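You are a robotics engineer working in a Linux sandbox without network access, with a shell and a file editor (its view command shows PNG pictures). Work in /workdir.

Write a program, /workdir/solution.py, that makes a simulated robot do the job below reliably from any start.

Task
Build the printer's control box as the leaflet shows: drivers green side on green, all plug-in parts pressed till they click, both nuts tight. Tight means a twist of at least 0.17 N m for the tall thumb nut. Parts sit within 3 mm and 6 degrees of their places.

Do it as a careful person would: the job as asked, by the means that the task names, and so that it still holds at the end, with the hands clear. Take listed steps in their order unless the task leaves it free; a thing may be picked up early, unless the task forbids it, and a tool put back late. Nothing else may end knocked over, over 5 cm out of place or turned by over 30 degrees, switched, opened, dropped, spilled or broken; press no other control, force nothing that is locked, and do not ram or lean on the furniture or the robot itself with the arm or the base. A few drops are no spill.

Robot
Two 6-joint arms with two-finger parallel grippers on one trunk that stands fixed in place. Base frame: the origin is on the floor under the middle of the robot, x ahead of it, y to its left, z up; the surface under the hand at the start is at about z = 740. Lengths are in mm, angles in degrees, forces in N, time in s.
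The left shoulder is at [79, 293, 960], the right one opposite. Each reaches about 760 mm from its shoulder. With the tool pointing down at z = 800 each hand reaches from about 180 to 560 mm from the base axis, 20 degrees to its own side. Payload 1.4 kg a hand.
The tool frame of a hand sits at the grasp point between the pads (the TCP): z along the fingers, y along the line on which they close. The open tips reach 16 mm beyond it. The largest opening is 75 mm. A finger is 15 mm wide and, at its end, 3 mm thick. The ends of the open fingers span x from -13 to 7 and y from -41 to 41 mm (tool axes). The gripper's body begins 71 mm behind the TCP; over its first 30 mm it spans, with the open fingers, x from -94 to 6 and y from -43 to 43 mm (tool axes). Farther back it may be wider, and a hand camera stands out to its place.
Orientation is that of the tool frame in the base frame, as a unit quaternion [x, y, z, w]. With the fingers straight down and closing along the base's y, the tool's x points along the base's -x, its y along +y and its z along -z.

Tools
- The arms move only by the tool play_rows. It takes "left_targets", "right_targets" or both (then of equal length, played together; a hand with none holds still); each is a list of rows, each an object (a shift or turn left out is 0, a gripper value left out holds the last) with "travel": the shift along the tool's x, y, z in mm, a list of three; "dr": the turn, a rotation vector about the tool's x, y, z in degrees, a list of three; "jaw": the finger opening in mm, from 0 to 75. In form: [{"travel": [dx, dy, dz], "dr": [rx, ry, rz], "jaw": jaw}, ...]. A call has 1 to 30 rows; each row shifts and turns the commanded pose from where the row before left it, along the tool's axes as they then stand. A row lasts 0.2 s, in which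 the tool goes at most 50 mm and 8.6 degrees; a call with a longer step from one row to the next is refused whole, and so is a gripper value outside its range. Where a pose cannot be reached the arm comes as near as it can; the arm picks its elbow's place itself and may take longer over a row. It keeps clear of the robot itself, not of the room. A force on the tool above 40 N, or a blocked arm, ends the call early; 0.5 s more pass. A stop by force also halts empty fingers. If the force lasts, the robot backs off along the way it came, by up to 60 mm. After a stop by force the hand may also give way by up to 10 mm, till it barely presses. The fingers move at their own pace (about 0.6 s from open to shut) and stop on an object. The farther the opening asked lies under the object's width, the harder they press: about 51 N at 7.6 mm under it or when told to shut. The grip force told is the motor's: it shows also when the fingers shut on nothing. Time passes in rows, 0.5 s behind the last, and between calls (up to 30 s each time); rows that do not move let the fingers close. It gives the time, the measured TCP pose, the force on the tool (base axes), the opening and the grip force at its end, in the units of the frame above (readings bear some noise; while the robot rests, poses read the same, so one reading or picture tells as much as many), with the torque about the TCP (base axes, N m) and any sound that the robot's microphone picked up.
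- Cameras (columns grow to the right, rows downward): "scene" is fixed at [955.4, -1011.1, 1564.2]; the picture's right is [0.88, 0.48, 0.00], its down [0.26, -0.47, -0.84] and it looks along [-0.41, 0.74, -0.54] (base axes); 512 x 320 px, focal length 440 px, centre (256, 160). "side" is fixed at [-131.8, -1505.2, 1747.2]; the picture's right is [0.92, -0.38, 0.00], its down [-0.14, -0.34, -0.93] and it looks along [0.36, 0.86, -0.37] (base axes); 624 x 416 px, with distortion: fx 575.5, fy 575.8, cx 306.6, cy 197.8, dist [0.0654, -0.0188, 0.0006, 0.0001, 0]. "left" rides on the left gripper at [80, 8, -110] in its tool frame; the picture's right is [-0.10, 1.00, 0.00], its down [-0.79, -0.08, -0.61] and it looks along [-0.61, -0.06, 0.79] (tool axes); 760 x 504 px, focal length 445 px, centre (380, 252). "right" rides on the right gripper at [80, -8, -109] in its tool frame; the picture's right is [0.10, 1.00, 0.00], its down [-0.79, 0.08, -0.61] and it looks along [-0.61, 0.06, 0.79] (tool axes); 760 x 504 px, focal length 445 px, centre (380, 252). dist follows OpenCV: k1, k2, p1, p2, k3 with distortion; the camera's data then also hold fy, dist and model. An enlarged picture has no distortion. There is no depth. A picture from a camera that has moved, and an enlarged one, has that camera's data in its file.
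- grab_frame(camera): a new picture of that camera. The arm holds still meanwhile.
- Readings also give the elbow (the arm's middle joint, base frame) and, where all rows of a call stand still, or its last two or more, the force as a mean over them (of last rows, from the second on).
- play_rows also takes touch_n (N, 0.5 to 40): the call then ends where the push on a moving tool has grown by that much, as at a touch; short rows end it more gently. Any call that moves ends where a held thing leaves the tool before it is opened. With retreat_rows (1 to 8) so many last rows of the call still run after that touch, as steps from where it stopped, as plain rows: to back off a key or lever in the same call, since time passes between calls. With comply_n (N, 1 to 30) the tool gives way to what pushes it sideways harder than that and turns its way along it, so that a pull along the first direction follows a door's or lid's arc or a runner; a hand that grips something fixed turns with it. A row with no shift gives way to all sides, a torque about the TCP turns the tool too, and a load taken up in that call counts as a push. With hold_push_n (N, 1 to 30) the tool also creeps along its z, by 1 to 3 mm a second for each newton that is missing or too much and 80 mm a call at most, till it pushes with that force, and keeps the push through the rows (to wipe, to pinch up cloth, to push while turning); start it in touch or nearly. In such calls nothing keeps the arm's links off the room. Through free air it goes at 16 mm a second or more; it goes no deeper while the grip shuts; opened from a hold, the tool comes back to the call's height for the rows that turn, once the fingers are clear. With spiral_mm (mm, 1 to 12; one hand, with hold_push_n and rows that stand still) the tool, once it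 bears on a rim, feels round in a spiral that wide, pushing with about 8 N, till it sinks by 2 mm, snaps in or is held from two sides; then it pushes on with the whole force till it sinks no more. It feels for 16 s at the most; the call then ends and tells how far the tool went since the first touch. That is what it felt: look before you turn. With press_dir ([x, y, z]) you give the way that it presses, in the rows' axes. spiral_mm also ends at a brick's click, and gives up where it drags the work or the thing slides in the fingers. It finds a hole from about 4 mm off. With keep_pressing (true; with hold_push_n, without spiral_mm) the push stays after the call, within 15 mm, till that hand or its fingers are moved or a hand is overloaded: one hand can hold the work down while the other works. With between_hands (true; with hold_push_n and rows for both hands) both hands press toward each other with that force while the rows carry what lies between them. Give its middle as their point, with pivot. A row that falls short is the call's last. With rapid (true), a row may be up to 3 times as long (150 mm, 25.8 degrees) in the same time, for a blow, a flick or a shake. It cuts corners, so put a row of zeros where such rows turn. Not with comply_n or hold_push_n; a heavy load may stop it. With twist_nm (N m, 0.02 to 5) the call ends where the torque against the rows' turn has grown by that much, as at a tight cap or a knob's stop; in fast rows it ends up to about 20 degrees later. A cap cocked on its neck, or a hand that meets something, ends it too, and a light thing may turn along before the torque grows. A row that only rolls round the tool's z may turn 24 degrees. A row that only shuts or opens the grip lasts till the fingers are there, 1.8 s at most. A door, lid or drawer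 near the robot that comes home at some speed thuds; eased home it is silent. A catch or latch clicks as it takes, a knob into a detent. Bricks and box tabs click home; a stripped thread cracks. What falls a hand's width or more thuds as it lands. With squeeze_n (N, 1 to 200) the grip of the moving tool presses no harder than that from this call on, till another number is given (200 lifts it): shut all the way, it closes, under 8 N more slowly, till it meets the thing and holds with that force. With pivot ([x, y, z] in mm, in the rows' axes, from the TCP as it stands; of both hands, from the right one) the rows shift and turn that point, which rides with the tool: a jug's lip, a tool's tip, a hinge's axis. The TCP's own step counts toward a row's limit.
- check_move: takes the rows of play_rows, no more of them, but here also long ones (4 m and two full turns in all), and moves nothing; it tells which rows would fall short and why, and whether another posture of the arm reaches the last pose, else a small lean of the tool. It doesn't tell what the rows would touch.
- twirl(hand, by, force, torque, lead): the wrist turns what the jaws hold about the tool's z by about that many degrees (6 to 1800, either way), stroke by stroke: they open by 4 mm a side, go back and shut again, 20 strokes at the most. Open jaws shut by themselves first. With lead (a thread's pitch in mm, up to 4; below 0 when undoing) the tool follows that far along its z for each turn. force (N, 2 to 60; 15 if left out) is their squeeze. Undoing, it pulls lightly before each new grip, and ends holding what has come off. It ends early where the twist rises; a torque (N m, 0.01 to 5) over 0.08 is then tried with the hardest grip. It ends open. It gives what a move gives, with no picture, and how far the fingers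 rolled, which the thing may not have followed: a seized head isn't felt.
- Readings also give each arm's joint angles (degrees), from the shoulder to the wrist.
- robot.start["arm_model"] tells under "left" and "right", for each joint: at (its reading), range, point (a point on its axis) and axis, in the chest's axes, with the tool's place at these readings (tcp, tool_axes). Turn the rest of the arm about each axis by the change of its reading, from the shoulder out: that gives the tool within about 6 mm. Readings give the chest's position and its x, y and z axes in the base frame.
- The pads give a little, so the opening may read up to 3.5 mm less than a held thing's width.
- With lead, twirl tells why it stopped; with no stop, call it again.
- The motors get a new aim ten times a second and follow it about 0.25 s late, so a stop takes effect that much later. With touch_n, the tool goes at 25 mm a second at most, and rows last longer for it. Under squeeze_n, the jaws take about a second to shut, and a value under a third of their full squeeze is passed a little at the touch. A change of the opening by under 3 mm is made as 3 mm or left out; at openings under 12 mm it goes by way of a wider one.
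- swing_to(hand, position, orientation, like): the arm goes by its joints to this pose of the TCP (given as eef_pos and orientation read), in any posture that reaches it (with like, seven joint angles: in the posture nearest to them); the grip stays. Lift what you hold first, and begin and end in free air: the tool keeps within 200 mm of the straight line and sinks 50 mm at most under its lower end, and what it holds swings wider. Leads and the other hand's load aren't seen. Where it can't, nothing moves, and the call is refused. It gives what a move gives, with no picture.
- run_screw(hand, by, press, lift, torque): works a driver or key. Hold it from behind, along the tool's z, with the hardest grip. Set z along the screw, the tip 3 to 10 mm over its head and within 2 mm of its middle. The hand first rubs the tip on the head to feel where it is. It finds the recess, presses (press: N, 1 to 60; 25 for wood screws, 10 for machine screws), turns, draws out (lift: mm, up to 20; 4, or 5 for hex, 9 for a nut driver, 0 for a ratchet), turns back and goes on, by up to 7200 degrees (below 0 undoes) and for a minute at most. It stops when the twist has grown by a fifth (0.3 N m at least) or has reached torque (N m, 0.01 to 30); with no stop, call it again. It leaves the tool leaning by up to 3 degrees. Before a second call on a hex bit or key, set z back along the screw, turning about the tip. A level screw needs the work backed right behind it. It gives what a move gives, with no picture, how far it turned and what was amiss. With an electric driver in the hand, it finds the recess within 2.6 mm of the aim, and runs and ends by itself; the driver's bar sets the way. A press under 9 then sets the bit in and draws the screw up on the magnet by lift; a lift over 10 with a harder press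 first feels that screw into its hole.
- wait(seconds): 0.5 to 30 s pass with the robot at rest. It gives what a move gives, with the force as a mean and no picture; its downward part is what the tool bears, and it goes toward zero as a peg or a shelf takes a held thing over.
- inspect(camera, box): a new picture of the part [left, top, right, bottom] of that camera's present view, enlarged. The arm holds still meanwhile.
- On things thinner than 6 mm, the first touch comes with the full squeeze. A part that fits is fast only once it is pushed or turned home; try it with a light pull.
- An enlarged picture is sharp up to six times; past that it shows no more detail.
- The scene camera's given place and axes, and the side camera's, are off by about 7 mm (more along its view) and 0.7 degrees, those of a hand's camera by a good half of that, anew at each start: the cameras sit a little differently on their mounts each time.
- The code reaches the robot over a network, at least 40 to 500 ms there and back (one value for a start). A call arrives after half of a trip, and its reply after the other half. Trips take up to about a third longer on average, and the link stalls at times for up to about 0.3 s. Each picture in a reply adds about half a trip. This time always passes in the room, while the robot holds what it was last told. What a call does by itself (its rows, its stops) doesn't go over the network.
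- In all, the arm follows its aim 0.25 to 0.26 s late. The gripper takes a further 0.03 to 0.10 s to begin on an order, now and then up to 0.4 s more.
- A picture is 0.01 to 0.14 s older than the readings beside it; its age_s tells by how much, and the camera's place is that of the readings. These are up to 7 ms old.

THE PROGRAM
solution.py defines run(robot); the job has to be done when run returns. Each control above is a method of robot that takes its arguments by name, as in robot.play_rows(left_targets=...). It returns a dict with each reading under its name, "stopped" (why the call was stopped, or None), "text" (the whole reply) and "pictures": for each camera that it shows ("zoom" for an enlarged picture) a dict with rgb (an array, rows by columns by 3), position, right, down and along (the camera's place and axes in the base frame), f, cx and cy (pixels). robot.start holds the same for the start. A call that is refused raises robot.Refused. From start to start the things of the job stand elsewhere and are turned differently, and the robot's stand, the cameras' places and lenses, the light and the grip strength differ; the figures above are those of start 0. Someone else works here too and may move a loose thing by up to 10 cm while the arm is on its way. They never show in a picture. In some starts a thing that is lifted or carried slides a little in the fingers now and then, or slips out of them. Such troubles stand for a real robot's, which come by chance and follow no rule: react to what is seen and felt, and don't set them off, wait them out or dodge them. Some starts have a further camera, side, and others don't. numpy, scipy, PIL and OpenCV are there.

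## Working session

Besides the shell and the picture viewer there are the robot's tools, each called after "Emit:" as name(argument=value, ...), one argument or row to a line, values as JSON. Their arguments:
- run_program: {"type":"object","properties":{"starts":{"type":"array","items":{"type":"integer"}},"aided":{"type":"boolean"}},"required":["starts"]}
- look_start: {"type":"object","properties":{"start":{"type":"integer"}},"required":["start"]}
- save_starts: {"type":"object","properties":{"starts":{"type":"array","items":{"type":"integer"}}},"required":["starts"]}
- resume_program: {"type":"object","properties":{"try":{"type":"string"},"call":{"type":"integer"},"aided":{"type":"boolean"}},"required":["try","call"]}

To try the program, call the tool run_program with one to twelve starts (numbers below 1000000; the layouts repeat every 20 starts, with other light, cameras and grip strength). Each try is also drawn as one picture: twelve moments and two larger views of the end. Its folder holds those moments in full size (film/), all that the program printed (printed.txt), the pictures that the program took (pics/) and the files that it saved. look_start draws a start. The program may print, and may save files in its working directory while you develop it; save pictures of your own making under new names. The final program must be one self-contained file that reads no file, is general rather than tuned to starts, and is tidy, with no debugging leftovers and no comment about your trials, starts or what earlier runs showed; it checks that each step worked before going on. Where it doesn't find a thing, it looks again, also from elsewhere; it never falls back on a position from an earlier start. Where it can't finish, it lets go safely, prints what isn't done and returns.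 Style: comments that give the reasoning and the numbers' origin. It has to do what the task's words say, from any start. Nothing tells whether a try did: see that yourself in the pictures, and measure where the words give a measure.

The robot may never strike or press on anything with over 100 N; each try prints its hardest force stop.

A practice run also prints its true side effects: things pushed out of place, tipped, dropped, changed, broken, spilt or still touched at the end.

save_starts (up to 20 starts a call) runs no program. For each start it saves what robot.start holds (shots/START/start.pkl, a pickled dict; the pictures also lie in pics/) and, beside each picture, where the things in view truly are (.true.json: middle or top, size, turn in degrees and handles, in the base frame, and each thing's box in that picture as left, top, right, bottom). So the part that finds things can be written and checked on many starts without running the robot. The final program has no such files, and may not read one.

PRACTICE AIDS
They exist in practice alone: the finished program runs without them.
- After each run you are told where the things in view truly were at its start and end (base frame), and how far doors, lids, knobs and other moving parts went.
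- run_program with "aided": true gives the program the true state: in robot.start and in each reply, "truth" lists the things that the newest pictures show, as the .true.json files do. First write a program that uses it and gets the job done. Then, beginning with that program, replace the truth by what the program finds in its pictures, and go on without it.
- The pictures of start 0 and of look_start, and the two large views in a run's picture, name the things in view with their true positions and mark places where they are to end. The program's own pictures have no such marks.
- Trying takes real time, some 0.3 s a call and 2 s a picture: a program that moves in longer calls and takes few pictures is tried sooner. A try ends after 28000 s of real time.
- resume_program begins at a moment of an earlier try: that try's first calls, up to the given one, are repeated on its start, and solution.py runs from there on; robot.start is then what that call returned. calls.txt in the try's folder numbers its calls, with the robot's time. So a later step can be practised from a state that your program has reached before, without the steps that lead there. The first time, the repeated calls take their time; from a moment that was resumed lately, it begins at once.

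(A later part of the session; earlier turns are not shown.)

```bash
cd /workdir && cat src/60_hand.py src/70_search.py
```

```text
# ---------------------------------------------------------------------------
# A hand: its motions and its camera
# ---------------------------------------------------------------------------

class Trouble(Exception):
    """A step has gone wrong; it may be tried again."""


class Part:
    """A thing that has been found, with its pose T in the base frame.

    failed     are the grasps that went wrong on it.
    surprises  counts how often it has turned out to lie otherwise than it seemed.
    lost       it has to be searched for.
    vouched    while one hand holds it, the other has seen its attitude.
    votes      is the evidence that it is this way round.
    """

    def __init__(self, kind, T):
        self.kind, self.T = kind, T
        self.failed, self.surprises, self.lost, self.vouched, self.votes = [], 0, False, False, 0

    def vote(self, found, view, blockers):
        """Which way round a part is shows only in a few colours, so all its pictures get a say."""
        if self.kind.handed:
            self.votes += found.agreement - overlay(self.kind.shape, found.T @ flip(Z), view, blockers)[1]
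            if self.votes < 0:
                self.votes, found.T = -self.votes, found.T @ flip(Z)

    @property
    def middle(self):
        return carry(self.T, self.kind.shape.middle)

    @property
    def corners(self):
        return carry(self.T, self.kind.bulk.corners)


# The part of the table that the hands can serve, as cells 30 mm apart.
CELLS = np.array(list(itertools.product(range(130, 700, 30), range(-500, 660, 30), [TABLE + 10])), float)


class Bench:
    """The robot's latest readings, and what is known of the table."""

    def __init__(self, robot):
        self.robot, self.readings = robot, dict(robot.start)
        self.parts, self.built, self.lookouts, self.heard = [], [], [], ''
        self.random, self.roughness = np.random.default_rng(0), np.ones(len(CELLS))
        self.hands = [Hand(self, 'left', 1), Hand(self, 'right', -1)]
        self.hands[0].other, self.hands[1].other = self.hands[1], self.hands[0]
        # Corners of the ground that is known to be free of tall things: at first that before the robot.
        self.ground = np.array([[100, -600], [100, 600], [480, 0]], float)

    def call(self, control, **arguments):
        try:
            reply = getattr(self.robot, control)(**arguments)
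        except self.robot.Refused as refusal:
            raise Trouble(f'{control} was refused: {refusal}')
        self.readings.update(reply)
        self.heard += ''.join(line for line in reply['text'].splitlines() if line.startswith('heard'))
        return reply

    def add(self, part):
        self.parts.append(part)
        self.ground = np.vstack([self.ground, part.corners[:, :2]])

    def knows(self, part):
        """Whether a find is only another sight of a known part. Where parts are built in, a fit may be far off."""
        def within(other):
            if other in self.built and part.kind is NUT:
                return 32
            return 20 if other in self.built and gap(other.T, part.T)[1] < 12 else 10

        return any(other.kind is part.kind and not other.lost and norm(other.middle - part.middle) < within(other)
                   for other in self.parts)

    def build_in(self, part, T):
        part.T = T
        self.built.append(part)

    @property
    def top(self):
        """The box is told by its uppermost large part."""
        return [part for part in self.built if not part.kind.small][-1]

    def move(self, part, T):
        """Note a part's new pose; what has been built moves as one."""
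        change = T @ inv(part.T)
        for other in self.built if part in self.built else [part]:
            other.T = change @ other.T

    def beyond(self, points):
        """How far each point lies outside the known ground; below 0 inside."""
        sides = ConvexHull(self.ground).equations
        return (points[:, :2] @ sides[:, :2].T + sides[:, 2]).max(1)

    def overstep(self, points):
        """How far points pass into the leaflet, which stands behind all parts and leans back by 20 degrees."""
        return (points[..., 0] - 0.36 * (points[..., 2] - TABLE)).max(-1) - self.ground[:, 0].max() - 20


# The tool's attitudes from which the camera is tried: any heading, and leaning up to 40 degrees.
ATTITUDES = np.array([turn(yaw * Z) @ turn(pitch * Y) @ turn(lean * X) @ DOWN for yaw in range(0, 360, 20)
                      for pitch in (-40, -20, 0, 20, 40) for lean in (-20, 0, 20)])


class Hand:
    """One arm with its gripper and camera. load is the part that it holds, and hold the grasp on it."""

    # The lowest point of hand and load travels this far above the table: over the parts and the bin's rim.
    TRAVEL = 95

    def __init__(self, bench, name, side):
        self.bench, self.name, self.arm = bench, name, Arm(side)
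        self.load = self.hold = self.other = None
        self.rest = pose(DOWN, [250, 440 * side, 970])
        picture = bench.readings['pictures'][name]
        axes = Rotation.from_matrix(np.c_[picture['right'], picture['down'], picture['along']]).as_matrix()
        self.mount = inv(self.reading) @ pose(axes, picture['position'])
        self.white, self.f, self.size = white_of(picture['rgb']), picture['f'], np.array(picture['rgb'].shape[1::-1])

    def read(self, what):
        return self.bench.readings[f'{self.name}_{what}']

    @property
    def reading(self):
        return pose(Rotation.from_quat(self.read('orientation')).as_matrix(), self.read('eef_pos'))

    @property
    def q(self):
        """The joints, from the pose: that is told more finely than they are."""
        return self.arm.inverse(self.reading)

    @property
    def T(self):
        return self.arm.true_pose(self.q)

    @property
    def downward(self):
        return (-self.T[2, :3]).tolist()

    @property
    def opening(self):
        return self.read('grip_width')

    @property
    def touching(self):
        """At rest in free air the force reads under 4 N."""
        return norm(self.read('contact_force')) > 6.5

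    @property
    def extent(self):
        """The corners of the hand and its load, in the tool's frame."""
        corners = gripper(round(self.opening)).corners
        return np.vstack([corners, carry(inv(self.hold.T), self.load.kind.bulk.corners)]) if self.load else corners

    # --- Motion

    def act(self, control, **arguments):
        """One call to the robot, after which the load must still be between the fingers."""
        before = self.opening
        reply = self.bench.call(control, **arguments)
        if self.load:
            self.bench.move(self.load, self.T @ inv(self.hold.T))
            if self.opening < before - 1.5:
                raise Trouble(f'the {self.load.kind.name} slipped in the {self.name} hand')
        return reply

    def play(self, rows, **options):
        return self.act('play_rows', **{f'{self.name}_targets': rows}, **options)

    def follow(self, path, pace=35, **options):
        """Move through true poses, at most pace mm a row. A still row at the end lets the soft arm come to rest.

        Tells whether a twist that was asked for has ended the move."""
        rows, here = [], self.reading
        for T in path:
            there = self.arm.forward(self.arm.nearest(T))
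            distance, degrees = gap(here, there)
            # A row may turn by 8.6 degrees.
            n = int(max(distance / pace, degrees / 8)) + 1
            poses = [blend(here, there, i / n) for i in range(n + 1)]
            steps = [inv(a) @ b for a, b in zip(poses, poses[1:])]
            rows += [{'travel': step[:3, 3].tolist(), 'dr': turn_of(step).tolist()} for step in steps]
            here = there
        rows.append({})
        for first in range(0, len(rows), 30):
            stopped = self.play(rows[first:first + 30], **options)['stopped']
            if stopped and 'twist_nm' in options and 'torque' in stopped:
                return True
            if stopped:
                raise Trouble(f'the {self.name} hand was stopped: {stopped}')
        return False

    def settle(self, T, within=0.6, tries=4, pace=20):
        """Go straight to T. The soft joints leave the tool some millimetres off, so ask again for the rest."""
        for _ in range(tries):
            distance, degrees = gap(self.T, T)
            if distance < within and degrees < 1.2 * within or self.touching:
                break
            self.follow([T], pace)

    def kept_out(self, T, extent):
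        """T, raised to the travelling height, and moved off the robot's body and the leaflet as far as needed."""
        T = self.arm.cleared(shift(over(TABLE + self.TRAVEL, carry(T, extent)[:, 2].min()) * Z) @ T, 18)
        return shift(-over(self.bench.overstep(carry(T, extent)), 0) * X) @ T

    def travel(self, T):
        """Go anywhere: up, across and down. The TCP goes straight while the wrist turns joint by joint,
        which never runs into a joint's end. If the other hand is in the way, go round."""
        here, extent = self.T, self.extent
        own, other = gripper(round(self.opening)), gripper(round(self.other.opening))
        best = None
        for via in ([], [T @ shift(-90 * Z)], [self.rest, T @ shift(-90 * Z)]):
            ends, path = [self.kept_out(P, extent) for P in (here, *via, T)], []
            for A, B in zip(ends, ends[1:]):
                a, b = self.arm.nearest(A), self.arm.nearest(B)
                for share in np.linspace(0, 1, int(max(np.abs(b - a).max() / 7, gap(A, B)[0] / 33)) + 2):
                    path.append(self.kept_out(self.arm.placed(a + share * (b - a), blend(A, B, share)[:3, 3]), extent))
            points = carry_each(inv(self.other.T) @ np.array(path), np.vstack([own.skin, extent]))
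            clear = other.clearance(points.reshape(-1, 3)).min()
            if best is None or clear > best[0] + 5:
                best = clear, path
            if clear > 25:
                break
        path = best[1]
        self.follow(self.arm.line(here, path[0]) + path[1:] + self.arm.line(path[-1], T))
        if max(gap(self.T, self.arm.true_pose(self.arm.nearest(T)))) > 25:
            self.untangle()
            raise Trouble(f'the {self.name} hand does not follow')

    def untangle(self):
        """Rows can't lead the arm out of a wrong posture. A swing by the joints can, but may sink by 50 mm."""
        if carry(self.T, self.extent)[:, 2].min() > TABLE + 80:
            self.act('swing_to', hand=self.name, position=self.rest[:3, 3].tolist(), orientation=[0, 1, 0, 0],
                     like=np.insert(self.arm.inverse(self.rest), 2, 0).tolist())

    def withdraw(self):
        """Make room for the other hand. A load stays low over the table, in case it slips out."""
        T = pose(DOWN, [380, 330 * self.arm.side, 880]) if self.load else self.rest
        if gap(self.T, T)[0] > 30:
            self.travel(T)

    def set_jaws(self, opening):
        """Changes under 3 mm aren't made as asked, so they are left out."""
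        if abs(opening - self.opening) >= 3:
            self.play([{'jaw': float(min(opening, 75))}])

    def shut(self, squeeze=200):
        self.play([{'jaw': 0}], squeeze_n=squeeze)

    # --- Camera

    @property
    def eye(self):
        return self.T @ self.mount

    def photo(self):
        return View(self.bench.call('grab_frame', camera=self.name)['pictures'][self.name], self.white)

    def zoom(self, points, margin):
        """An enlarged picture of these points (base frame), with a margin in mm."""
        points = carry(inv(self.eye), points)
        size, f = self.size, self.f
        pixels = points[:, :2] / np.maximum(points[:, 2:], 20) * f + size / 2
        low, high = (np.clip(a, 0, size) for a in (pixels.min(0), pixels.max(0)))
        half = size / 2 * np.clip(((high - low + 2 * margin * f / points[:, 2].mean()) / size).max(), 1 / 6, 1)
        middle = np.clip((low + high) / 2, half, size - half)
        reply = self.bench.call('inspect', camera=self.name, box=np.r_[middle - half, middle + half].tolist())
        return View(reply['pictures']['zoom'], self.white)

    def blockers(self, part=None):
        """What may hide a part from this camera, as (shape, pose in the camera's frame)."""
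        back = inv(self.eye)
        found = [(fingers(round(self.opening)), inv(self.mount))] + [(STAND, back)] * bool(self.eye[0, 3] < PLATE[0])
        if part and gap(self.other.T, part.T)[0] < 150:
            tool = part.T @ self.other.hold.T if part is self.other.load else self.other.T
            found.append((fingers(round(self.other.opening)), back @ tool))
        return found + [(other.kind.shape, back @ other.T) for other in self.bench.parts if part and other is not part
                        and norm(other.middle - part.middle) < other.kind.shape.radius + part.kind.shape.radius + 40]

    def locate(self, part, reach, doubt, views):
        """Fit a part near its last pose; reach (mm) and doubt (mm, degrees) say how far off that may be."""
        T, mm, degrees = inv(self.eye) @ part.T, np.full(3, doubt[0], float), np.full(3, doubt[1], float)
        if part in self.bench.built:
            # The box stays flat on the table, which the calibrated camera sees within 1.5 degrees.
            up = part.T[2, :3]
            T = T @ spin(unit(np.cross(Z, up)) * over(angle(Z, up), 1.5))
            mm[2], degrees[:2] = mm[2] / 2, 1
        elif part is self.load and max(gap(part.kind.pinched(self.hold).T, self.hold.T)) < 3:
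            # Between flat pads it can only slide along them and swing about the line on which they close.
            pinched = part.kind.pinched(self.hold).T
            T, across = inv(pinched @ self.mount), np.abs(pinched[:3, 1]) > 0.5
            mm[across], degrees[~across] = 0.3, 0.4
        if part.kind is NUT:
            degrees[2] = max(degrees[2], 5)
        return max((track(shape, T, views, self.blockers(part), reach, (mm, degrees)) for shape in part.kind.looks),
                   key=lambda found: found.score)

    def measure(self, part, reach, doubt, views=None):
        """Correct a part's pose from a picture. Tells whether the part shows there."""
        views = views or [self.zoom(part.corners, reach + 2)]
        return self.note(part, self.locate(part, reach, doubt, views), views[0], self.blockers(part))

    def note(self, part, found, view, blockers):
        if not part.kind.accepts(found):
            return False
        if gap(self.eye @ found.T, part.T)[1] > 60:
            part.votes = 0
        part.vote(found, view, blockers)
        if part.kind is NUT:
            # Its turn about its own axis is ours to choose: as it was or, lying, with a grip's axis level.
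            axes = (self.eye @ found.T)[:3, :3]
            lying = abs(axes[2, 2]) < 0.8 and part not in (self.load, self.other.load)
            found.T = found.T @ spin(heading((Z if lying else part.T[:3, 0]) @ axes) * Z)
        self.bench.move(part, self.eye @ found.T)
        if part is self.load:
            self.hold = self.hold.at(inv(self.mount @ found.T))
        return True

    def viewpoints(self, target, distance, height=TRAVEL, steep=43):
        """The safe poses in which the camera looks steeply at target, 15 degrees above its axis, over the fingers."""
        ray = self.mount[:3, :3] @ unit([0, -0.27, 1])
        turns = ATTITUDES[ATTITUDES[:, 2] @ ray < -np.sin(np.radians(steep))]
        poses = stack(turns, target - turns @ (self.mount[:3, 3] + distance * ray))
        points = carry_each(poses, self.extent)
        return poses[(self.arm.room(poses) > 6) & (points[..., 2].min(1) > TABLE + height)
                     & (self.bench.overstep(points) < 0)]


# ---------------------------------------------------------------------------
# Finding the parts, and calibrating the arms on the way
# ---------------------------------------------------------------------------

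def depth_of(bench, kind, eye, ray):
    """How far along a line of sight a part of this kind lies: on the table or, if it has fallen there, on the hood."""
    floor = TABLE
    for hood in (part for part in bench.parts if part.kind is HOOD and kind.small):
        depth = HOOD.bulk.cast(carry(inv(hood.T), eye), ray[None] @ hood.T[:3, :3])[0][0]
        if np.isfinite(depth) and eye[2] + depth * ray[2] > hood.T[2, 3] + 30:
            floor = eye[2] + depth * ray[2]
    return (floor + kind.rise - eye[2]) / min(ray[2], -0.1)


def spots(hand, view, kind):
    """Where patches of the kind's colours and size lie (base frame), apart from the parts that are known."""
    scores, eye = colour_scores(view.levels[0]), hand.eye
    # Red is taken widely, since the glossy fuse mirrors the green card; so it takes in the terminal's orange.
    mask = np.uint8(scores[..., kind.colours].sum(-1) - scores[..., ORANGE] * (kind is FUSE) > 0.5)
    for part in hand.bench.parts:
        for colour, corners in part.kind.shape.solids:
            points = carry(inv(eye) @ part.T, corners)
            if colour in kind.colours and points[:, 2].min() > 20 and not part.lost:
                hull = cv2.convexHull(np.int32(view.pixel(points)))
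                cv2.polylines(cv2.fillConvexPoly(mask, hull, 0), [hull], True, 0, 7 if part.kind is kind else 13)
    count, labels = cv2.connectedComponents(cv2.dilate(mask, np.ones((5, 5), np.uint8)))
    found, tints = [], view.levels[0] / (view.levels[0].max(2, keepdims=True) + 8)
    for label in range(1, count):
        patch = (labels == label) & (mask > 0)
        pixel = np.argwhere(patch).mean(0)[::-1]
        ray = eye[:3, :3] @ view.ray(pixel)
        depth = depth_of(hand.bench, kind, eye[:3, 3], ray)
        place, area = eye[:3, 3] + depth * ray, patch.sum() * (depth / view.f) ** 2
        if (kind.area[0] < area < kind.area[1] and view.holds(pixel, 15)
                and norm((CELLS - place)[:, :2], axis=1).min() < 40):
            # A part stands out from what it lies on; the blotches of the floor don't.
            rim = (cv2.dilate(np.uint8(patch), np.ones((13, 13), np.uint8)) > 0) & (labels != label)
            contrast = np.ptp(np.median(tints[patch], axis=0) - np.median(tints[rim], axis=0))
            if contrast > 0.2 or kind in (CARD, HOOD):
                found.append((area * contrast ** 2, place))
    return [place for _, place in sorted(found, key=lambda item: -item[0])]


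def recognise(kind, view, place, up, blockers):
    """Fit a kind of part in any attitude near place (camera frame); a large part that lies is right side up."""
    allowed = None if kind.small or up is None else lambda turns: turns[:, :, 2] @ up > 0.9
    starts = [T for _, T in kind.templates.guesses(view, place, allowed, 4 if allowed else 8)]
    found = best_fit(kind.shape, starts, [view], blockers)
    found = best_fit(kind.shape, [found.T] + [found.T @ mimic for mimic in kind.mimics], [view], blockers)
    return retilt(kind.shape, found, [view], blockers, 0.03) if kind.small else found


def identify(hand, kind, place, slack=0):
    """Enlarge a spot. Returns the new part that lies there and its score, or None and 0.

    Its size in the picture tells its distance, so prints and things on the floor come out at a wrong height.
    """
    size = kind.shape.radius * (1.7 if kind is CASE else 1.3)
    view = hand.zoom(place + np.vstack([np.eye(3), -np.eye(3)]) * size, 0.2 * size)
    bench, back, part = hand.bench, inv(hand.eye), Part(kind, shift(place))
    if kind is CASE:
        found = recognise_case(view, back, hand.blockers())
    else:
        found = recognise(kind, view, carry(back, place), back[:3, 2], hand.blockers())
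    base = next((other for other in bench.built if other.kind is kind), None)
    if kind in (CARD, HOOD) and base and base.lost:
        # In the box it lies level and as high as before, and what has been plugged in hides some of it.
        middle, up = carry(found.T, kind.shape.middle), back[:3, 2]
        along = (base.middle[2] - hand.eye[2, 3]) / min(middle @ up, -1)
        T = shift(along * middle) @ pose(align(found.T[:3, 2], up), 0 * Z) @ shift(-middle) @ found.T
        riders = [(other.kind.shape, T @ inv(base.T) @ other.T) for other in bench.built if other.kind.small]
        found = track(kind.shape, T, [view], hand.blockers() + riders, 12, (4, (1.5, 1.5, 3)))
    elif kind in (CARD, HOOD) and found.quality < 0.5 < found.agreement:
        found = track(kind.shape, found.T, [view], hand.blockers(), 8, (4, 3))
    if not hand.note(part, found, view, hand.blockers()):
        return None, 0
    whole = view.holds(view.pixel(carry(found.T, kind.shape.corners))).mean() > (0.5 if kind is CASE else 0.9)
    lying = -20 - slack < part.corners[:, 2].min() + kind.rise - place[2] < 45 + slack
    sure = found.quality > 0.3 and found.agreement > 0.48
    return (part, found.score) if sure and whole and lying and not bench.knows(part) else (None, 0)


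def recognise_case(view, back, blockers):
    """The case lies flat, so its yellow bar tells its pose but for the side on which the body lies."""
    mask = np.uint8(colour_scores(view.levels[0])[..., GOLD] > 0.5)
    count, labels, sizes, _ = cv2.connectedComponentsWithStats(mask)
    starts, eye = [], inv(back)
    for label in 1 + np.argsort(-sizes[1:, cv2.CC_STAT_AREA])[:3]:
        rays = view.ray(np.argwhere(labels == label)[:, ::-1]) @ back[:3, :3]
        bar = eye[:3, 3] + rays * ((TABLE + 10 - eye[2, 3]) / rays[:, 2:])
        along = np.linalg.svd(bar - bar.mean(0), full_matrices=False)[2][0]
        starts += [back @ pose(turn((heading(along) + yaw) * Z), bar.mean(0)) @ shift([0, 52.5, -10])
                   for yaw in (-2, 2, 178, 182)]
    rough = best_fit(CASE.shape, starts, [view], blockers, ((6, 6, 2), (0.3, 0.3, 4)))
    return track(CASE.shape, rough.T, [view], blockers, 8, (4, (0.5, 0.5, 2))) if starts else rough


def coverage(hand, poses, points=CELLS, steep=38):
    """For each tool pose, which points its camera shows well: near, steeply, and behind neither fingers nor plate."""
    eyes = poses @ hand.mount
    x, y, z = carry_each(inv(eyes), points).transpose(2, 0, 1)
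    rays = points - eyes[:, None, :3, 3]
    distance = norm(rays, axis=2)
    # The open fingers leave the picture free above them, between them and beside them.
    free = (y < -0.15 * z) | (np.abs(x) < 0.2 * z) & (y < 0.3 * z) | (np.abs(x) > 0.5 * z + y) & (y < 0.1 * z)
    free &= points[:, 0] + rays[..., 0] * (PLATE[2] - points[:, 2]) / rays[..., 2] > PLATE[0] + 8
    # The picture spans 0.85 by 0.57 of the distance each way. From 520 mm the fuse is still 4 pixels thick.
    return (free & (np.abs(x) < 0.78 * z) & (y > -0.52 * z) & (distance < 520)
            & (rays[..., 2] < -np.sin(np.radians(steep)) * distance))


def note_roughness(hand, view, cells):
    """Note the strongest edge within 28 mm of these cells, to know where a part can be laid down.
    Rims and ribs show in every picture, shadows only in some."""
    patch = np.stack(np.meshgrid(*[np.arange(-28, 29, 2)] * 2, -6), -1)[:, :, 0]
    for i in np.flatnonzero(cells):
        light = np.log(view.colours(view.pixel(carry(inv(hand.eye), CELLS[i] + patch)), 2).sum(2) + 30)
        hand.bench.roughness[i] = min(hand.bench.roughness[i], np.abs(cv2.Laplacian(light, -1))[1:-1, 1:-1].max())


def survey(bench, wanted, near=None, views=14, slack=0):
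    """Look over the table until the wanted numbers of parts are known, each time from the place that
    shows most of what has been seen least. With near, the cells around that point count most."""
    def missing():
        return [kind for kind, n in wanted.items()
                if sum(part.kind is kind and not part.lost for part in bench.parts) < n]

    middle, spread = (CELLS.mean(0) * X, 400) if near is None else (near, 120)
    worth = 0.04 + np.exp(-0.5 * (norm((CELLS - middle)[:, :2], axis=1) / spread) ** 2)
    eyes, dismissed, doubtful = [], [], []
    for _ in range(views):
        if not missing():
            break
        options = []
        for hand in (hand for hand in bench.hands if not hand.load):
            poses = np.vstack([hand.viewpoints(target, 370, 130)[i % 3::3] for i, target in enumerate(CELLS[::11])
                               if target[1] * hand.arm.side > -120])
            gains = coverage(hand, poses) @ worth * (1 - np.abs(hand.arm.joints(poses) - hand.q).max(1) / 900)
            if hand.other.load:
                gains *= (-hand.arm.side * carry_each(poses, hand.arm.HULL)[..., 1]).max(1) < 170
            for eye in eyes:
                gains *= norm((poses @ hand.mount - eye)[:, :3, 3], axis=1) > 50
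            # A little chance in the choice, so that a second search doesn't repeat the first.
            gains *= bench.random.uniform(0.9, 1, len(gains))
            options.append((gains.max(), poses[gains.argmax()], hand))
        _, T, hand = max(options, key=lambda option: option[0])
        hand.other.withdraw()
        hand.travel(T)
        hand.set_jaws(75)
        view, covered = hand.photo(), coverage(hand, hand.T[None])[0]
        worth[covered] *= 0.1
        eyes.append(hand.eye)
        note_roughness(hand, view, covered)
        for kind in missing():
            # Parts that touch make one spot, so the spots are told anew after each find.
            tried = []
            while kind in missing():
                places = [place for place in spots(hand, view, kind) if all(norm(place - other) > 5 for other in tried)
                          and sum(k is kind and norm(place - other) < 25 for k, other in dismissed) < 2]
                if not places:
                    break
                place = places[0]
                tried.append(place)
                if coverage(hand, hand.T[None], place[None]).all():
                    part, score = identify(hand, kind, place, slack)
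                    # A weak find counts only when a second view has it at the same place.
                    if part and (score > 1.1 or any(other.kind is kind and norm(other.middle - part.middle) < 12
                                                    and gap(eye, hand.eye)[0] > 40 for other, eye in doubtful)):
                        bench.add(part)
                        continue
                    if part:
                        doubtful.append((part, hand.eye))
                    else:
                        dismissed.append((kind, place))
                # Ill seen from here: worth a look from elsewhere.
                if kind in missing():
                    worth[norm(CELLS - place, axis=1).argmin()] = 4
    return missing()


def fit_mount(hand, views):
    """Find how the camera sits on the hand; along its view that may be 15 mm from what is told. In the
    median of several pictures the background fades, and the front half of the open fingers stays sharp."""
    view = View(dict(views[0].picture, rgb=np.median([view.picture['rgb'] for view in views], axis=0)), hand.white)
    shape = Shape(finger_solids(75))
    shape.weights *= (shape.points[:, 2] > -35) & (np.abs(shape.tangents[:, 2]) > 0.1)
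    fits = [fit(shape, shift([0, y, z]) @ inv(hand.mount), [view], 8, doubt=(10, 0.3))
            for y in (-6, 0, 6) for z in (-12, 0, 12)]
    hand.mount = inv(max(fits, key=lambda found: found.quality).T)


def sight(hand, card, count=6):
    """Look at the card from postures as unlike as can be, and from some more if too few of them show it.
    Returns the sightings, for calibrate()."""
    hand.other.withdraw()
    hand.set_jaws(75)
    poses = np.vstack([hand.viewpoints(card.middle, distance, 120) for distance in (270, 330, 390)])
    joints, chosen = hand.arm.joints(poses), [hand.arm.room(poses).argmax()]
    while len(chosen) < 2 * count:
        chosen.append(norm((joints[:, None] - joints[chosen]) / [1, 1, 1, 1, 1, 2], axis=2).min(1).argmax())
    seen, views = [], []
    for i in sorted(chosen[:count], key=lambda i: abs(joints[i, 5] - 118 * np.sign(hand.q[5]))) + chosen[count:]:
        if len(views) >= count and len(seen) >= count - 1:
            break
        hand.travel(poses[i])
        views.append(hand.photo())
        for place in sorted(spots(hand, views[-1], CARD), key=lambda place: norm(place - card.middle))[:1]:
            part, _ = identify(hand, CARD, place, slack=40)
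            if part:
                seen.append((hand.q, inv(hand.eye) @ part.T))
    fit_mount(hand, views)
    return [(hand.arm, q, hand.mount @ T) for q, T in seen]


def calibrate_on_card(bench):
    """Both hands look at the card, the part with the most edges. Should it be moved meanwhile, begin again."""
    for _ in range(3):
        if survey(bench, {CARD: 1}, near=np.array([450, 0, TABLE]), slack=40):
            break
        card = bench.parts.pop()
        sightings = [sight(hand, card) for hand in bench.hands]
        if min(map(len, sightings)) >= 4:
            good = np.split(calibrate(sum(sightings, [])) < 5, [len(sightings[0])])
            if min(map(sum, good)) >= 4:
                return
    raise Trouble('the card could not be seen well enough to calibrate the arms')
```

```bash
cd /workdir && cat src/80_plan.py src/10_geometry.py
```

```text
# ---------------------------------------------------------------------------
# Planning: which hand takes a part how, and how it is turned by passing it from hand to hand.
# Costs are on one scale, on which a handover counts 10; what can't be done costs infinity.
# ---------------------------------------------------------------------------

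# The fingers come up to a part this far from it on each side, and look first from this far back.
PLAY, STANDOFF = 4, 45
# Laying a part down and finding it again costs about two handovers; from a handy place the worst part to
# turn, a flat fuse, then costs 50.
RELAY, FROM_HANDY = 20, 50
# A nut is started on its thread by this many degrees before it is let go.
FIRST_TURN = 60


def reach_cost(hand, *stacks):
    """The cost of being in each of several poses: near a joint's end the soft arm falls short."""
    room = np.min([hand.arm.room(poses) for poses in stacks], axis=0)
    return np.where(room > 2, 0.04 * over(14, room) ** 2, np.inf)


def tilt_of(poses):
    return np.degrees(np.arccos(np.clip(-poses[..., 2, 2], -1, 1)))


def crowding(bench, part, T, width):
    """The cost of the hand's nearness, at pose T, to the other parts, the leaflet and unknown ground."""
    hand = gripper(round(width), PLAY)
    skin, least = carry(T, hand.skin), 10
    for other in bench.parts:
        if other is not part and norm(other.middle - T[:3, 3]) < other.kind.shape.radius + 110:
            bulk, back = other.kind.bulk, inv(other.T)
            least = min(least, (bulk.clearance(carry(back, skin)) - hand.slack).min(),
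                        hand.clearance(carry(inv(T) @ other.T, bulk.points)).min())
    if bench.overstep(skin) > 10:
        return np.inf
    beyond = bench.beyond(skin[skin[:, 2] < TABLE + Hand.TRAVEL]).max(initial=0)
    return over(3.5, least) ** 2 + over(beyond, 15) ** 1.5 / 25 + 0.3 * over(bench.overstep(skin), -10)


def pick_options(hand, part):
    """For each grasp of a lying part, its cost and the tool's pose in the part's frame.

    The hand may lean sideways a little, since the part lines up with the pads as they shut,
    and may stay higher to keep the fingertips above whatever the part lies on.
    """
    grasps, floor = part.kind.grasps, part.corners[:, 2].min()
    costs, chosen = np.full(len(grasps), np.inf), [None] * len(grasps)
    for skew in (0, -8, 8, -16, 16):
        poses = part.T @ np.array([grasp.T for grasp in grasps]) @ shift(12 * Z) @ spin(skew * X) @ shift(-12 * Z)
        lift = np.array([over(floor + 0.7, carry(T, gripper(round(grasp.width), PLAY).corners)[:, 2].min())
                         for T, grasp in zip(poses, grasps)])
        poses[:, 2, 3] += lift
        rough = (reach_cost(hand, poses, poses @ shift(-STANDOFF * Z)) + (tilt_of(poses) / 22) ** 2
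                 + (skew / 6) ** 2 + 0.6 * lift ** 2 + [grasp.cost for grasp in grasps])
        for i, grasp in enumerate(grasps):
            if rough[i] < costs[i] and lift[i] < grasp.depth + 1 and tilt_of(poses[i]) < 55:
                cost = (rough[i] + crowding(hand.bench, part, poses[i], grasp.width)
                        + 18 * sum(map(grasp.likeness, part.failed)))
                if cost < costs[i]:
                    costs[i], chosen[i] = cost, inv(part.T) @ poses[i]
    return costs, chosen


def finish_options(hand, part, grasps, seat, check=True):
    """For each grasp, the cost of setting the part on its seat with it, and the best of the part's twins."""
    kind, costs, own = part.kind, [], np.array([grasp.cost for grasp in grasps])
    for twin in kind.twins:
        poses = seat @ twin @ np.array([grasp.T for grasp in grasps])
        stacks = [poses, shift(30 * Z) @ poses]
        if kind is NUT:
            stacks += [seat @ spin(-share * FIRST_TURN * Z) @ inv(seat) @ poses for share in (0.5, 1)]
        cost = reach_cost(hand, *stacks) + (tilt_of(poses) / kind.lean) ** 2 * 9 + own
        cost[(tilt_of(poses) > kind.lean) | (own >= IN_PASSING)] = np.inf
        for i in np.flatnonzero(np.isfinite(cost) & check):
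            near = crowding(hand.bench, part, poses[i], grasps[i].width)
            cost[i] += near if near < 9 else np.inf
        costs.append(cost)
    return np.min(costs, axis=0), [kind.twins[i] for i in np.argmin(costs, axis=0)]


def lookout(watcher, T):
    """The pose from which a hand sees most of what the other holds at pose T, from its own side and well clear.
    Each try gets another line of sight, since the lamp's glare may spoil one."""
    hand = watcher.other
    points = carry(T @ inv(hand.hold.T), hand.load.kind.bulk.points[::9])
    poses = np.vstack([watcher.viewpoints(points.mean(0), distance, steep=30) for distance in (290, 330, 370, 410)])
    eyes, balls = (poses @ watcher.mount)[:, :3, 3], np.vstack([carry(T, Arm.HULL) + z * Z for z in (0, 45, 90)])
    apart = (norm(carry_each(poses, Arm.HULL)[:, :, None] - balls, axis=3)
             - Arm.BALLS[:, 3:] - np.tile(Arm.BALLS[:, 3], 3))
    beside = (carry_each(poses, -Arm.TOOL[None])[:, 0] - carry(T, -Arm.TOOL))[:, 1] * watcher.arm.side
    behind = np.array([hidden(points - eye, [(fingers(round(hand.opening)), shift(-eye) @ T)]) for eye in eyes])
    costs = (reach_cost(watcher, poses) + (over(60, apart.min((1, 2))) / 10) ** 2 + (over(220, beside) / 30) ** 2
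             + norm(eyes - T[:3, 3], axis=1) / 40 - 15 * (coverage(watcher, poses, points, steep=20) & ~behind).mean(1))
    best = (costs + sum(8 * (norm(eyes - eye, axis=1) < 110) for eye in watcher.bench.lookouts)).argmin()
    watcher.bench.lookouts.append(eyes[best])
    return poses[best]


def circling(T, stud, degrees):
    """Poses that carry T round a stud (a pose, with z along it), clockwise from above."""
    return [stud @ spin(-step * Z) @ inv(stud) @ T for step in np.linspace(0, degrees, int(degrees / 7.5) + 2)]


def holding_option(hand, hood, seat, sweep, shunned):
    """How this hand best presses on the hood (at that pose) while the other turns the nut on this seat: cost and pose.

    The turning hand goes through the poses of sweep, within a cone from 25 mm round its tips to 110 mm
    round its body. This hand has to keep out of that, and its wrist on its own side. It presses
    between the fan and the hood's rim, but 20 mm or more from the hood's end, or the box would tip.
    """
    stud = (hood @ seat)[:3, 3]
    places = carry(hood, [[-np.sign(seat[0, 3]) * x, y, 34]
                          for x, y in ((52, 0), (48, -27), (48, 27), (0, -35), (0, 35))])
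    poses = stack(np.tile(ATTITUDES, (len(places), 1, 1)), np.repeat(places, len(ATTITUDES), axis=0)) @ shift(-TIP * Z)
    costs = reach_cost(hand, poses, shift(30 * Z) @ poses) + (tilt_of(poses) / 30) ** 2
    poses, costs = poses[np.isfinite(costs)], costs[np.isfinite(costs)]
    if not len(poses):
        return np.inf, None
    skin = carry_each(poses, gripper(0).skin)
    clear = (norm((skin - stud)[..., :2], axis=2) - np.interp(skin[..., 2] - stud[2], (31, 105), (25, 110))).min(1)
    balls = carry_each(poses, np.vstack([-Arm.TOOL, Arm.HULL[:3]]))
    beside = (balls[:, 0, 1] - stud[1]) * hand.arm.side
    costs += (over(50, clear) / 20) ** 2 + (over(160, beside) / 40) ** 2 + 0.3 * over(hand.bench.overstep(skin), -10)
    # The other's camera swings out farthest, and the robot keeps it a good 85 mm off this wrist.
    camera = carry_each(np.array(sweep), Arm.HULL[:1])[:, 0]
    apart = norm(balls[:, :, None] - camera, axis=3).min(2) - [87, *Arm.BALLS[:3, 3]] - Arm.BALLS[0, 3]
    costs += (over(20, apart.min(1)) / 8) ** 2
    for grasp in shunned:
        costs += [4 * grasp.likeness(grasp.at(T)) for T in inv(hood) @ poses]
    costs[(clear < 5) | (beside < 50) | (carry(inv(hood), skin)[..., 2].min(1) < 34 - 6)] = np.inf
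    return costs.min(), poses[costs.argmin()]


def turning_option(hand, hood, seat):
    """How this hand best turns the nut on this seat: cost, its pose in the hood's frame as a stroke begins,
    and the stroke's degrees. Far out it has to lean, and to make do with short strokes.

    The pads are 41 mm over the seat, more if they lean: on the knob from the first turn to the last,
    with the lowest corner of their tips 6 mm over the hood's top.
    """
    options = []
    for lean in (0, 12, 24):
        grasps = np.array([seat @ pose(turn(-yaw * Z) @ DOWN @ turn(-lean * Y), (41 + lean / 8) * Z) @ shift([1, 0, -9])
                           for yaw in range(0, 360, 10)])
        poses = hood @ grasps
        costs = (reach_cost(hand, poses, poses @ shift(-STANDOFF * Z))
                 + 0.1 * over(hand.bench.overstep(carry_each(poses, Arm.HULL)), -10))
        for stroke in (60, 100, 140):
            total = (np.max([np.roll(costs, -k) for k in range(stroke // 10 + 1)], axis=0)
                     + (lean / 12) ** 2 + 140 / stroke)
            options.append((total.min(), grasps[total.argmin()], stroke))
    return min(options, key=lambda option: option[0])


def fastening_plan(bench, hood, seat, shunned=()):
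    """The best way to tighten the nut on this seat: cost, turning hand, its grasp, stroke, and the other's pose.
    shunned are ways of holding the hood that have gone wrong."""
    plans = [(np.inf, None, None, None, None)]
    for hand in bench.hands:
        cost, grasp, stroke = turning_option(hand, hood, seat)
        if np.isfinite(cost):
            more, holder = holding_option(hand.other, hood, seat, circling(hood @ grasp, hood @ seat, stroke), shunned)
            plans.append((cost + more, hand, grasp, stroke, holder))
    return min(plans, key=lambda plan: plan[0])


def shown(kind, give, takes):
    """For each taking grasp, the share of the part that its camera sees past the giver's fingers."""
    back, middle = inv(give.T), kind.shape.middle
    eyes = carry(back, [carry(take.T, [80, 0, -125]) for take in takes])
    points = carry(back, middle + 0.7 * (kind.bulk.corners - middle))
    return np.mean([fingers(round(give.width)).cast(point, eyes - point)[0] > 1 for point in points], axis=0)


def pass_costs(kind, gives, takes, spare=0.8):
    """The cost of passing a part from each of some grasps to each of others: the hands must not touch."""
    def nearest(these, those):
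        hands = [gripper(round(grasp.width), PLAY) for grasp in those]
        skin = np.vstack([carry(grasp.T, hand.skin) for grasp, hand in zip(those, hands)])
        slack = np.concatenate([hand.slack for hand in hands])
        first = np.cumsum([0] + [len(hand.skin) for hand in hands[:-1]])
        gaps = (gripper(round(grasp.width), PLAY).clearance(carry(inv(grasp.T), skin)) - slack for grasp in these)
        return np.array([np.minimum.reduceat(row, first) for row in gaps])

    least = nearest(gives, takes)
    least = np.minimum(least, (least if gives is takes else nearest(takes, gives)).T)
    # The wrists can't bend far enough for the hands to face each other squarely.
    a, b = (np.array([grasp.T[:3, 2] for grasp in grasps]) for grasps in (gives, takes))
    apart = np.degrees(np.arccos(np.clip(a @ b.T, -1, 1)))
    cost = 10 + 1.5 * over(4, least) ** 2 + 0.4 * over(apart, 150) + [grasp.cost for grasp in takes]
    cost += 60 * over(0.5, np.array([shown(kind, give, takes) for give in gives]))
    return np.where((least > spare) & (apart < 167), cost, np.inf)


@functools.lru_cache(None)
def pass_table(kind):
    return pass_costs(kind, kind.grasps, kind.grasps)


def meeting_poses(giver):
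    """Poses in which a hand can hold a part out to the other, midway between them and well over the table."""
    places = giver.bench.random.uniform([340, -140, 870], [450, 110, 1010], (16000, 3))
    poses = stack(Rotation.from_quat(giver.bench.random.normal(size=(len(places), 4))).as_matrix(), places)
    poses = poses[poses[:, 1, 2] * giver.arm.side < 0.2]
    return poses[np.isfinite(meeting_cost(giver, poses))]


def meeting_cost(hand, poses):
    cost = reach_cost(hand, poses, poses @ shift(-STANDOFF * Z)) + 4 * over(poses[:, 1, 2] * hand.arm.side, -0.3)
    fine = np.flatnonzero(np.isfinite(cost))
    points = carry_each(poses[fine], gripper(30).corners)
    cost[fine[(points[..., 2].min(1) < TABLE + Hand.TRAVEL) | (hand.bench.overstep(points) > 0)]] = np.inf
    return cost


def meeting(giver, poses, relative):
    """The best of the giver's poses for a taker that stands so relative to it: low, lest a part falls far,
    and away from the table's near edge and from the box."""
    cost = (meeting_cost(giver, poses) + meeting_cost(giver.other, poses @ relative)
            + (poses[:, 2, 3] - 870) / 70 + (450 - poses[:, 0, 3]) / 70
            + over(130, norm((poses - giver.bench.top.T)[:, :2, 3], axis=1)) / 30)
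    return cost.min(), poses[cost.argmin()]


def costs_to_go(bench, part, seat):
    """For each hand and grasp, the cost from there to the seat, by three handovers at most."""
    finish = {hand: finish_options(hand, part, part.kind.grasps, seat)[0] for hand in bench.hands}
    costs = finish
    for _ in range(3 * part.kind.small):
        costs = {hand: np.minimum(finish[hand], (pass_table(part.kind) + costs[hand.other]).min(1))
                 for hand in bench.hands}
    return costs


def handiness(kind, poses, to_go):
    """For each pose in which a part may be let go, about what it will cost to take it anew and set it in.
    It topples onto the face that is lowest."""
    ups = poses[:, 2, :3]
    faces = np.eye(3)[np.abs(ups).argmax(1)] * np.sign(ups)
    lying = stack([T[:3, :3] @ align(face, up) for T, face, up in zip(poses, faces, ups)],
                  carry_each(poses, kind.shape.middle[None])[:, 0] * [1, 1, 0] + (TABLE + kind.rise) * Z)
    tools = (lying @ shift(-kind.shape.middle))[:, None] @ np.array([grasp.T for grasp in kind.grasps])
    leaning = np.where(tilt_of(tools) < 50, (tilt_of(tools) / 15) ** 2, np.inf) + [grasp.cost for grasp in kind.grasps]
    rows, costs = np.arange(len(poses)), []
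    for hand, onward in to_go.items():
        for best in np.argsort(leaning + onward, axis=1).T[:10]:
            chosen = tools[rows, best]
            costs.append(leaning[rows, best] + onward[best] + reach_cost(hand, chosen, chosen @ shift(-STANDOFF * Z))
                         + over(hand.bench.overstep(carry_each(chosen, gripper(30).corners)), -10))
    return np.min(costs, axis=0)


def resting_place(hand, to_go=None):
    """Where a hand best sets its load down: on free and smooth ground and, given the costs to go, handy
    for the hand that has to take it next. Returns what the part will cost from there, and the tool's pose."""
    bench, part = hand.bench, hand.load
    # Well inside the table's near edge, short of the leaflet, and between the shoulders.
    cells = ((CELLS[:, 0] > 360) & (CELLS[:, 0] < max(bench.ground[:, 0].max() - 60, 380))
             & (np.abs(CELLS[:, 1]) < 330))
    places, turns = CELLS[cells], ATTITUDES[tilt_of(ATTITUDES) < 25]
    taken = np.vstack([carry(other.T, other.kind.bulk.points) for other in bench.parts if other is not part])
    free = np.minimum(norm(places[:, None, :2] - taken[:, :2], axis=2).min(1), part.kind.shape.radius + 60)
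    free -= 25 * ramp(bench.roughness[cells], 0.1, 0.3) + bench.random.uniform(0, 4, len(free))
    # The hand that takes it next needs known ground under its body, which reaches 94 mm to one side.
    free -= 0.3 * over(bench.beyond(places), -94)
    poses = stack(np.tile(turns, (len(places), 1, 1)), np.repeat(places + 40 * Z, len(turns), axis=0))
    tipped = tilt_of(poses @ inv(hand.hold.T) @ flip(X)) * (not part.kind.small)
    costs = reach_cost(hand, poses) + tilt_of(poses) / 5 + tipped - np.repeat(free, len(turns))
    later, fine = np.zeros(len(poses)), np.isfinite(costs)
    if to_go:
        later[fine] = np.minimum(handiness(part.kind, poses[fine] @ inv(hand.hold.T), to_go), 2 * FROM_HANDY)
    best = (costs + later).argmin()
    return later[best], poses[best]


def case_options(bench, case, loads, seats):
    """Where the case may be pulled to, as (cost of the move, cost of the work there, hand, grasp, pose).

    It only goes toward the robot, along the lane in which it stands, and may be turned. loads are
    the large parts that are still to be put on, with their seats, and seats those of the nuts. The
    plug-in parts need no reckoning: where a hand can turn both nuts, it reaches the sockets between them.
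    """
    picks = {(hand, part): pick_options(hand, part)[0]
             for hand in bench.hands for part in [case] + [p for p, _ in loads]}

    def work(T):
        cost = sum((2 if part.kind is CARD else 1)
                   * min((picks[hand, part] + finish_options(hand, part, part.kind.grasps, T @ seat, False)[0]).min()
                         for hand in bench.hands).clip(0, 60) for part, seat in loads)
        return cost + sum(min(40, fastening_plan(bench, T @ HOOD_SEAT, seat)[0]) for seat in seats)

    def shoving(way):
        points = np.vstack([np.zeros((1, 3))] + [part.corners for part in bench.parts if part not in bench.built])
        least = min(CASE.bulk.clearance(carry(inv(T), points * [1, 1, 0] + (TABLE + 7) * Z)).min() for T in way)
        return min(0.7 * over(22, least), 20)

    options, (x, y, z) = [(0, work(case.T), None, None, case.T)], case.T[:3, 3]
    grasps = np.array([grasp.T for grasp in CASE.grasps])
    # No nearer than x = 390, so that it stays wholly on the table.
    for goal_x, yaw in itertools.product({min(x, 390), min(x, 420), min(x, 450)}, range(-180, 180, 15)):
        goal = pose(turn(yaw * Z) @ case.T[:3, :3], [goal_x, y, z])
        way = [blend(case.T, goal, share) for share in np.linspace(0.1, 1, 10)]
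        costs = {hand: picks[hand, case] + reach_cost(hand, *(T @ grasps for T in way),
                                                      goal @ grasps @ shift(-STANDOFF * Z))
                 for hand in bench.hands}
        hand = min(costs, key=lambda hand: costs[hand].min())
        options.append((3 + costs[hand].min() + abs(yaw) / 45 + shoving(way), work(goal),
                        hand, costs[hand].argmin(), goal))
    return options
"""Builds the printer's control box: card, four drivers, terminal block, fuse, hood and two thumb nuts.

The arms are soft and their readings miss by millimetres and degrees, while the parts have about a millimetre
of play. So nothing is done by the readings alone. Each part has a small model whose edges and colours are
fitted to enlarged pictures of the hand cameras, and a hand steers by what its own camera sees.

1. Both hands look at the card from several postures, which calibrates the arms.
2. They search the table for all parts, and pull the case to where they can point straight down at it.
3. In the leaflet's order each part is picked up, passed from hand to hand if it lies on its side,
   aimed and lowered. Plug-in parts are pressed until they click; card and hood are checked by eye.
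4. One hand holds the box down while the other turns each nut until it stops at the full twist.

A step that goes wrong raises Trouble. Then the hands make sure of what they hold, search for what is lost,
and try the step again.
"""

import contextlib
import functools
import itertools

import cv2
import numpy as np
from numpy.linalg import inv, norm
from scipy.optimize import least_squares
from scipy.spatial import ConvexHull
from scipy.spatial.transform import Rotation


# ---------------------------------------------------------------------------
# Poses: 4 x 4 matrices, millimetres and degrees
# ---------------------------------------------------------------------------

X, Y, Z = np.eye(3)


def unit(v):
    return np.asarray(v, float) / max(norm(v), 1e-9)


def over(values, limit):
    """By how much the values pass the limit, or 0."""
    return np.maximum(values - limit, 0)


def turn(vector):
    """Rotation matrix of a rotation vector."""
    return cv2.Rodrigues(np.radians(np.asarray(vector, float)))[0]


def turn_of(R):
    """Rotation vector of a rotation matrix or pose."""
    return Rotation.from_matrix(R[:3, :3]).as_rotvec(degrees=True)


def pose(R=None, at=(0, 0, 0)):
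    T = np.eye(4)
    if R is not None:
        T[:3, :3] = R[:3, :3]
    T[:3, 3] = at
    return T


def shift(at):
    return pose(None, at)


def spin(vector):
    return pose(turn(vector))


def carry(T, points):
    return np.asarray(points, float) @ T[:3, :3].T + T[:3, 3]


def stack(turns, places):
    poses = np.tile(np.eye(4), (len(turns), 1, 1))
    poses[:, :3, :3], poses[:, :3, 3] = turns, places
    return poses


def carry_each(poses, points):
    """The points as each pose of a stack carries them."""
    return points @ np.swapaxes(poses[..., :3, :3], -1, -2) + poses[..., None, :3, 3]


def angle(a, b):
    return np.degrees(np.arccos(np.clip(unit(a) @ unit(b), -1, 1)))


def align(a, b):
    """The smallest rotation that takes direction a to direction b."""
    return turn(unit(np.cross(a, b)) * angle(a, b))


def heading(v):
    return np.degrees(np.arctan2(v[1], v[0]))


def blend(A, B, share):
    """The pose that lies this share of the way from A to B."""
    return pose(A[:3, :3] @ turn(share * turn_of(inv(A) @ B)),
                A[:3, 3] + share * (B[:3, 3] - A[:3, 3]))


def gap(A, B):
    """Distance and angle between two poses."""
    return norm(A[:3, 3] - B[:3, 3]), norm(turn_of(inv(A) @ B))
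```

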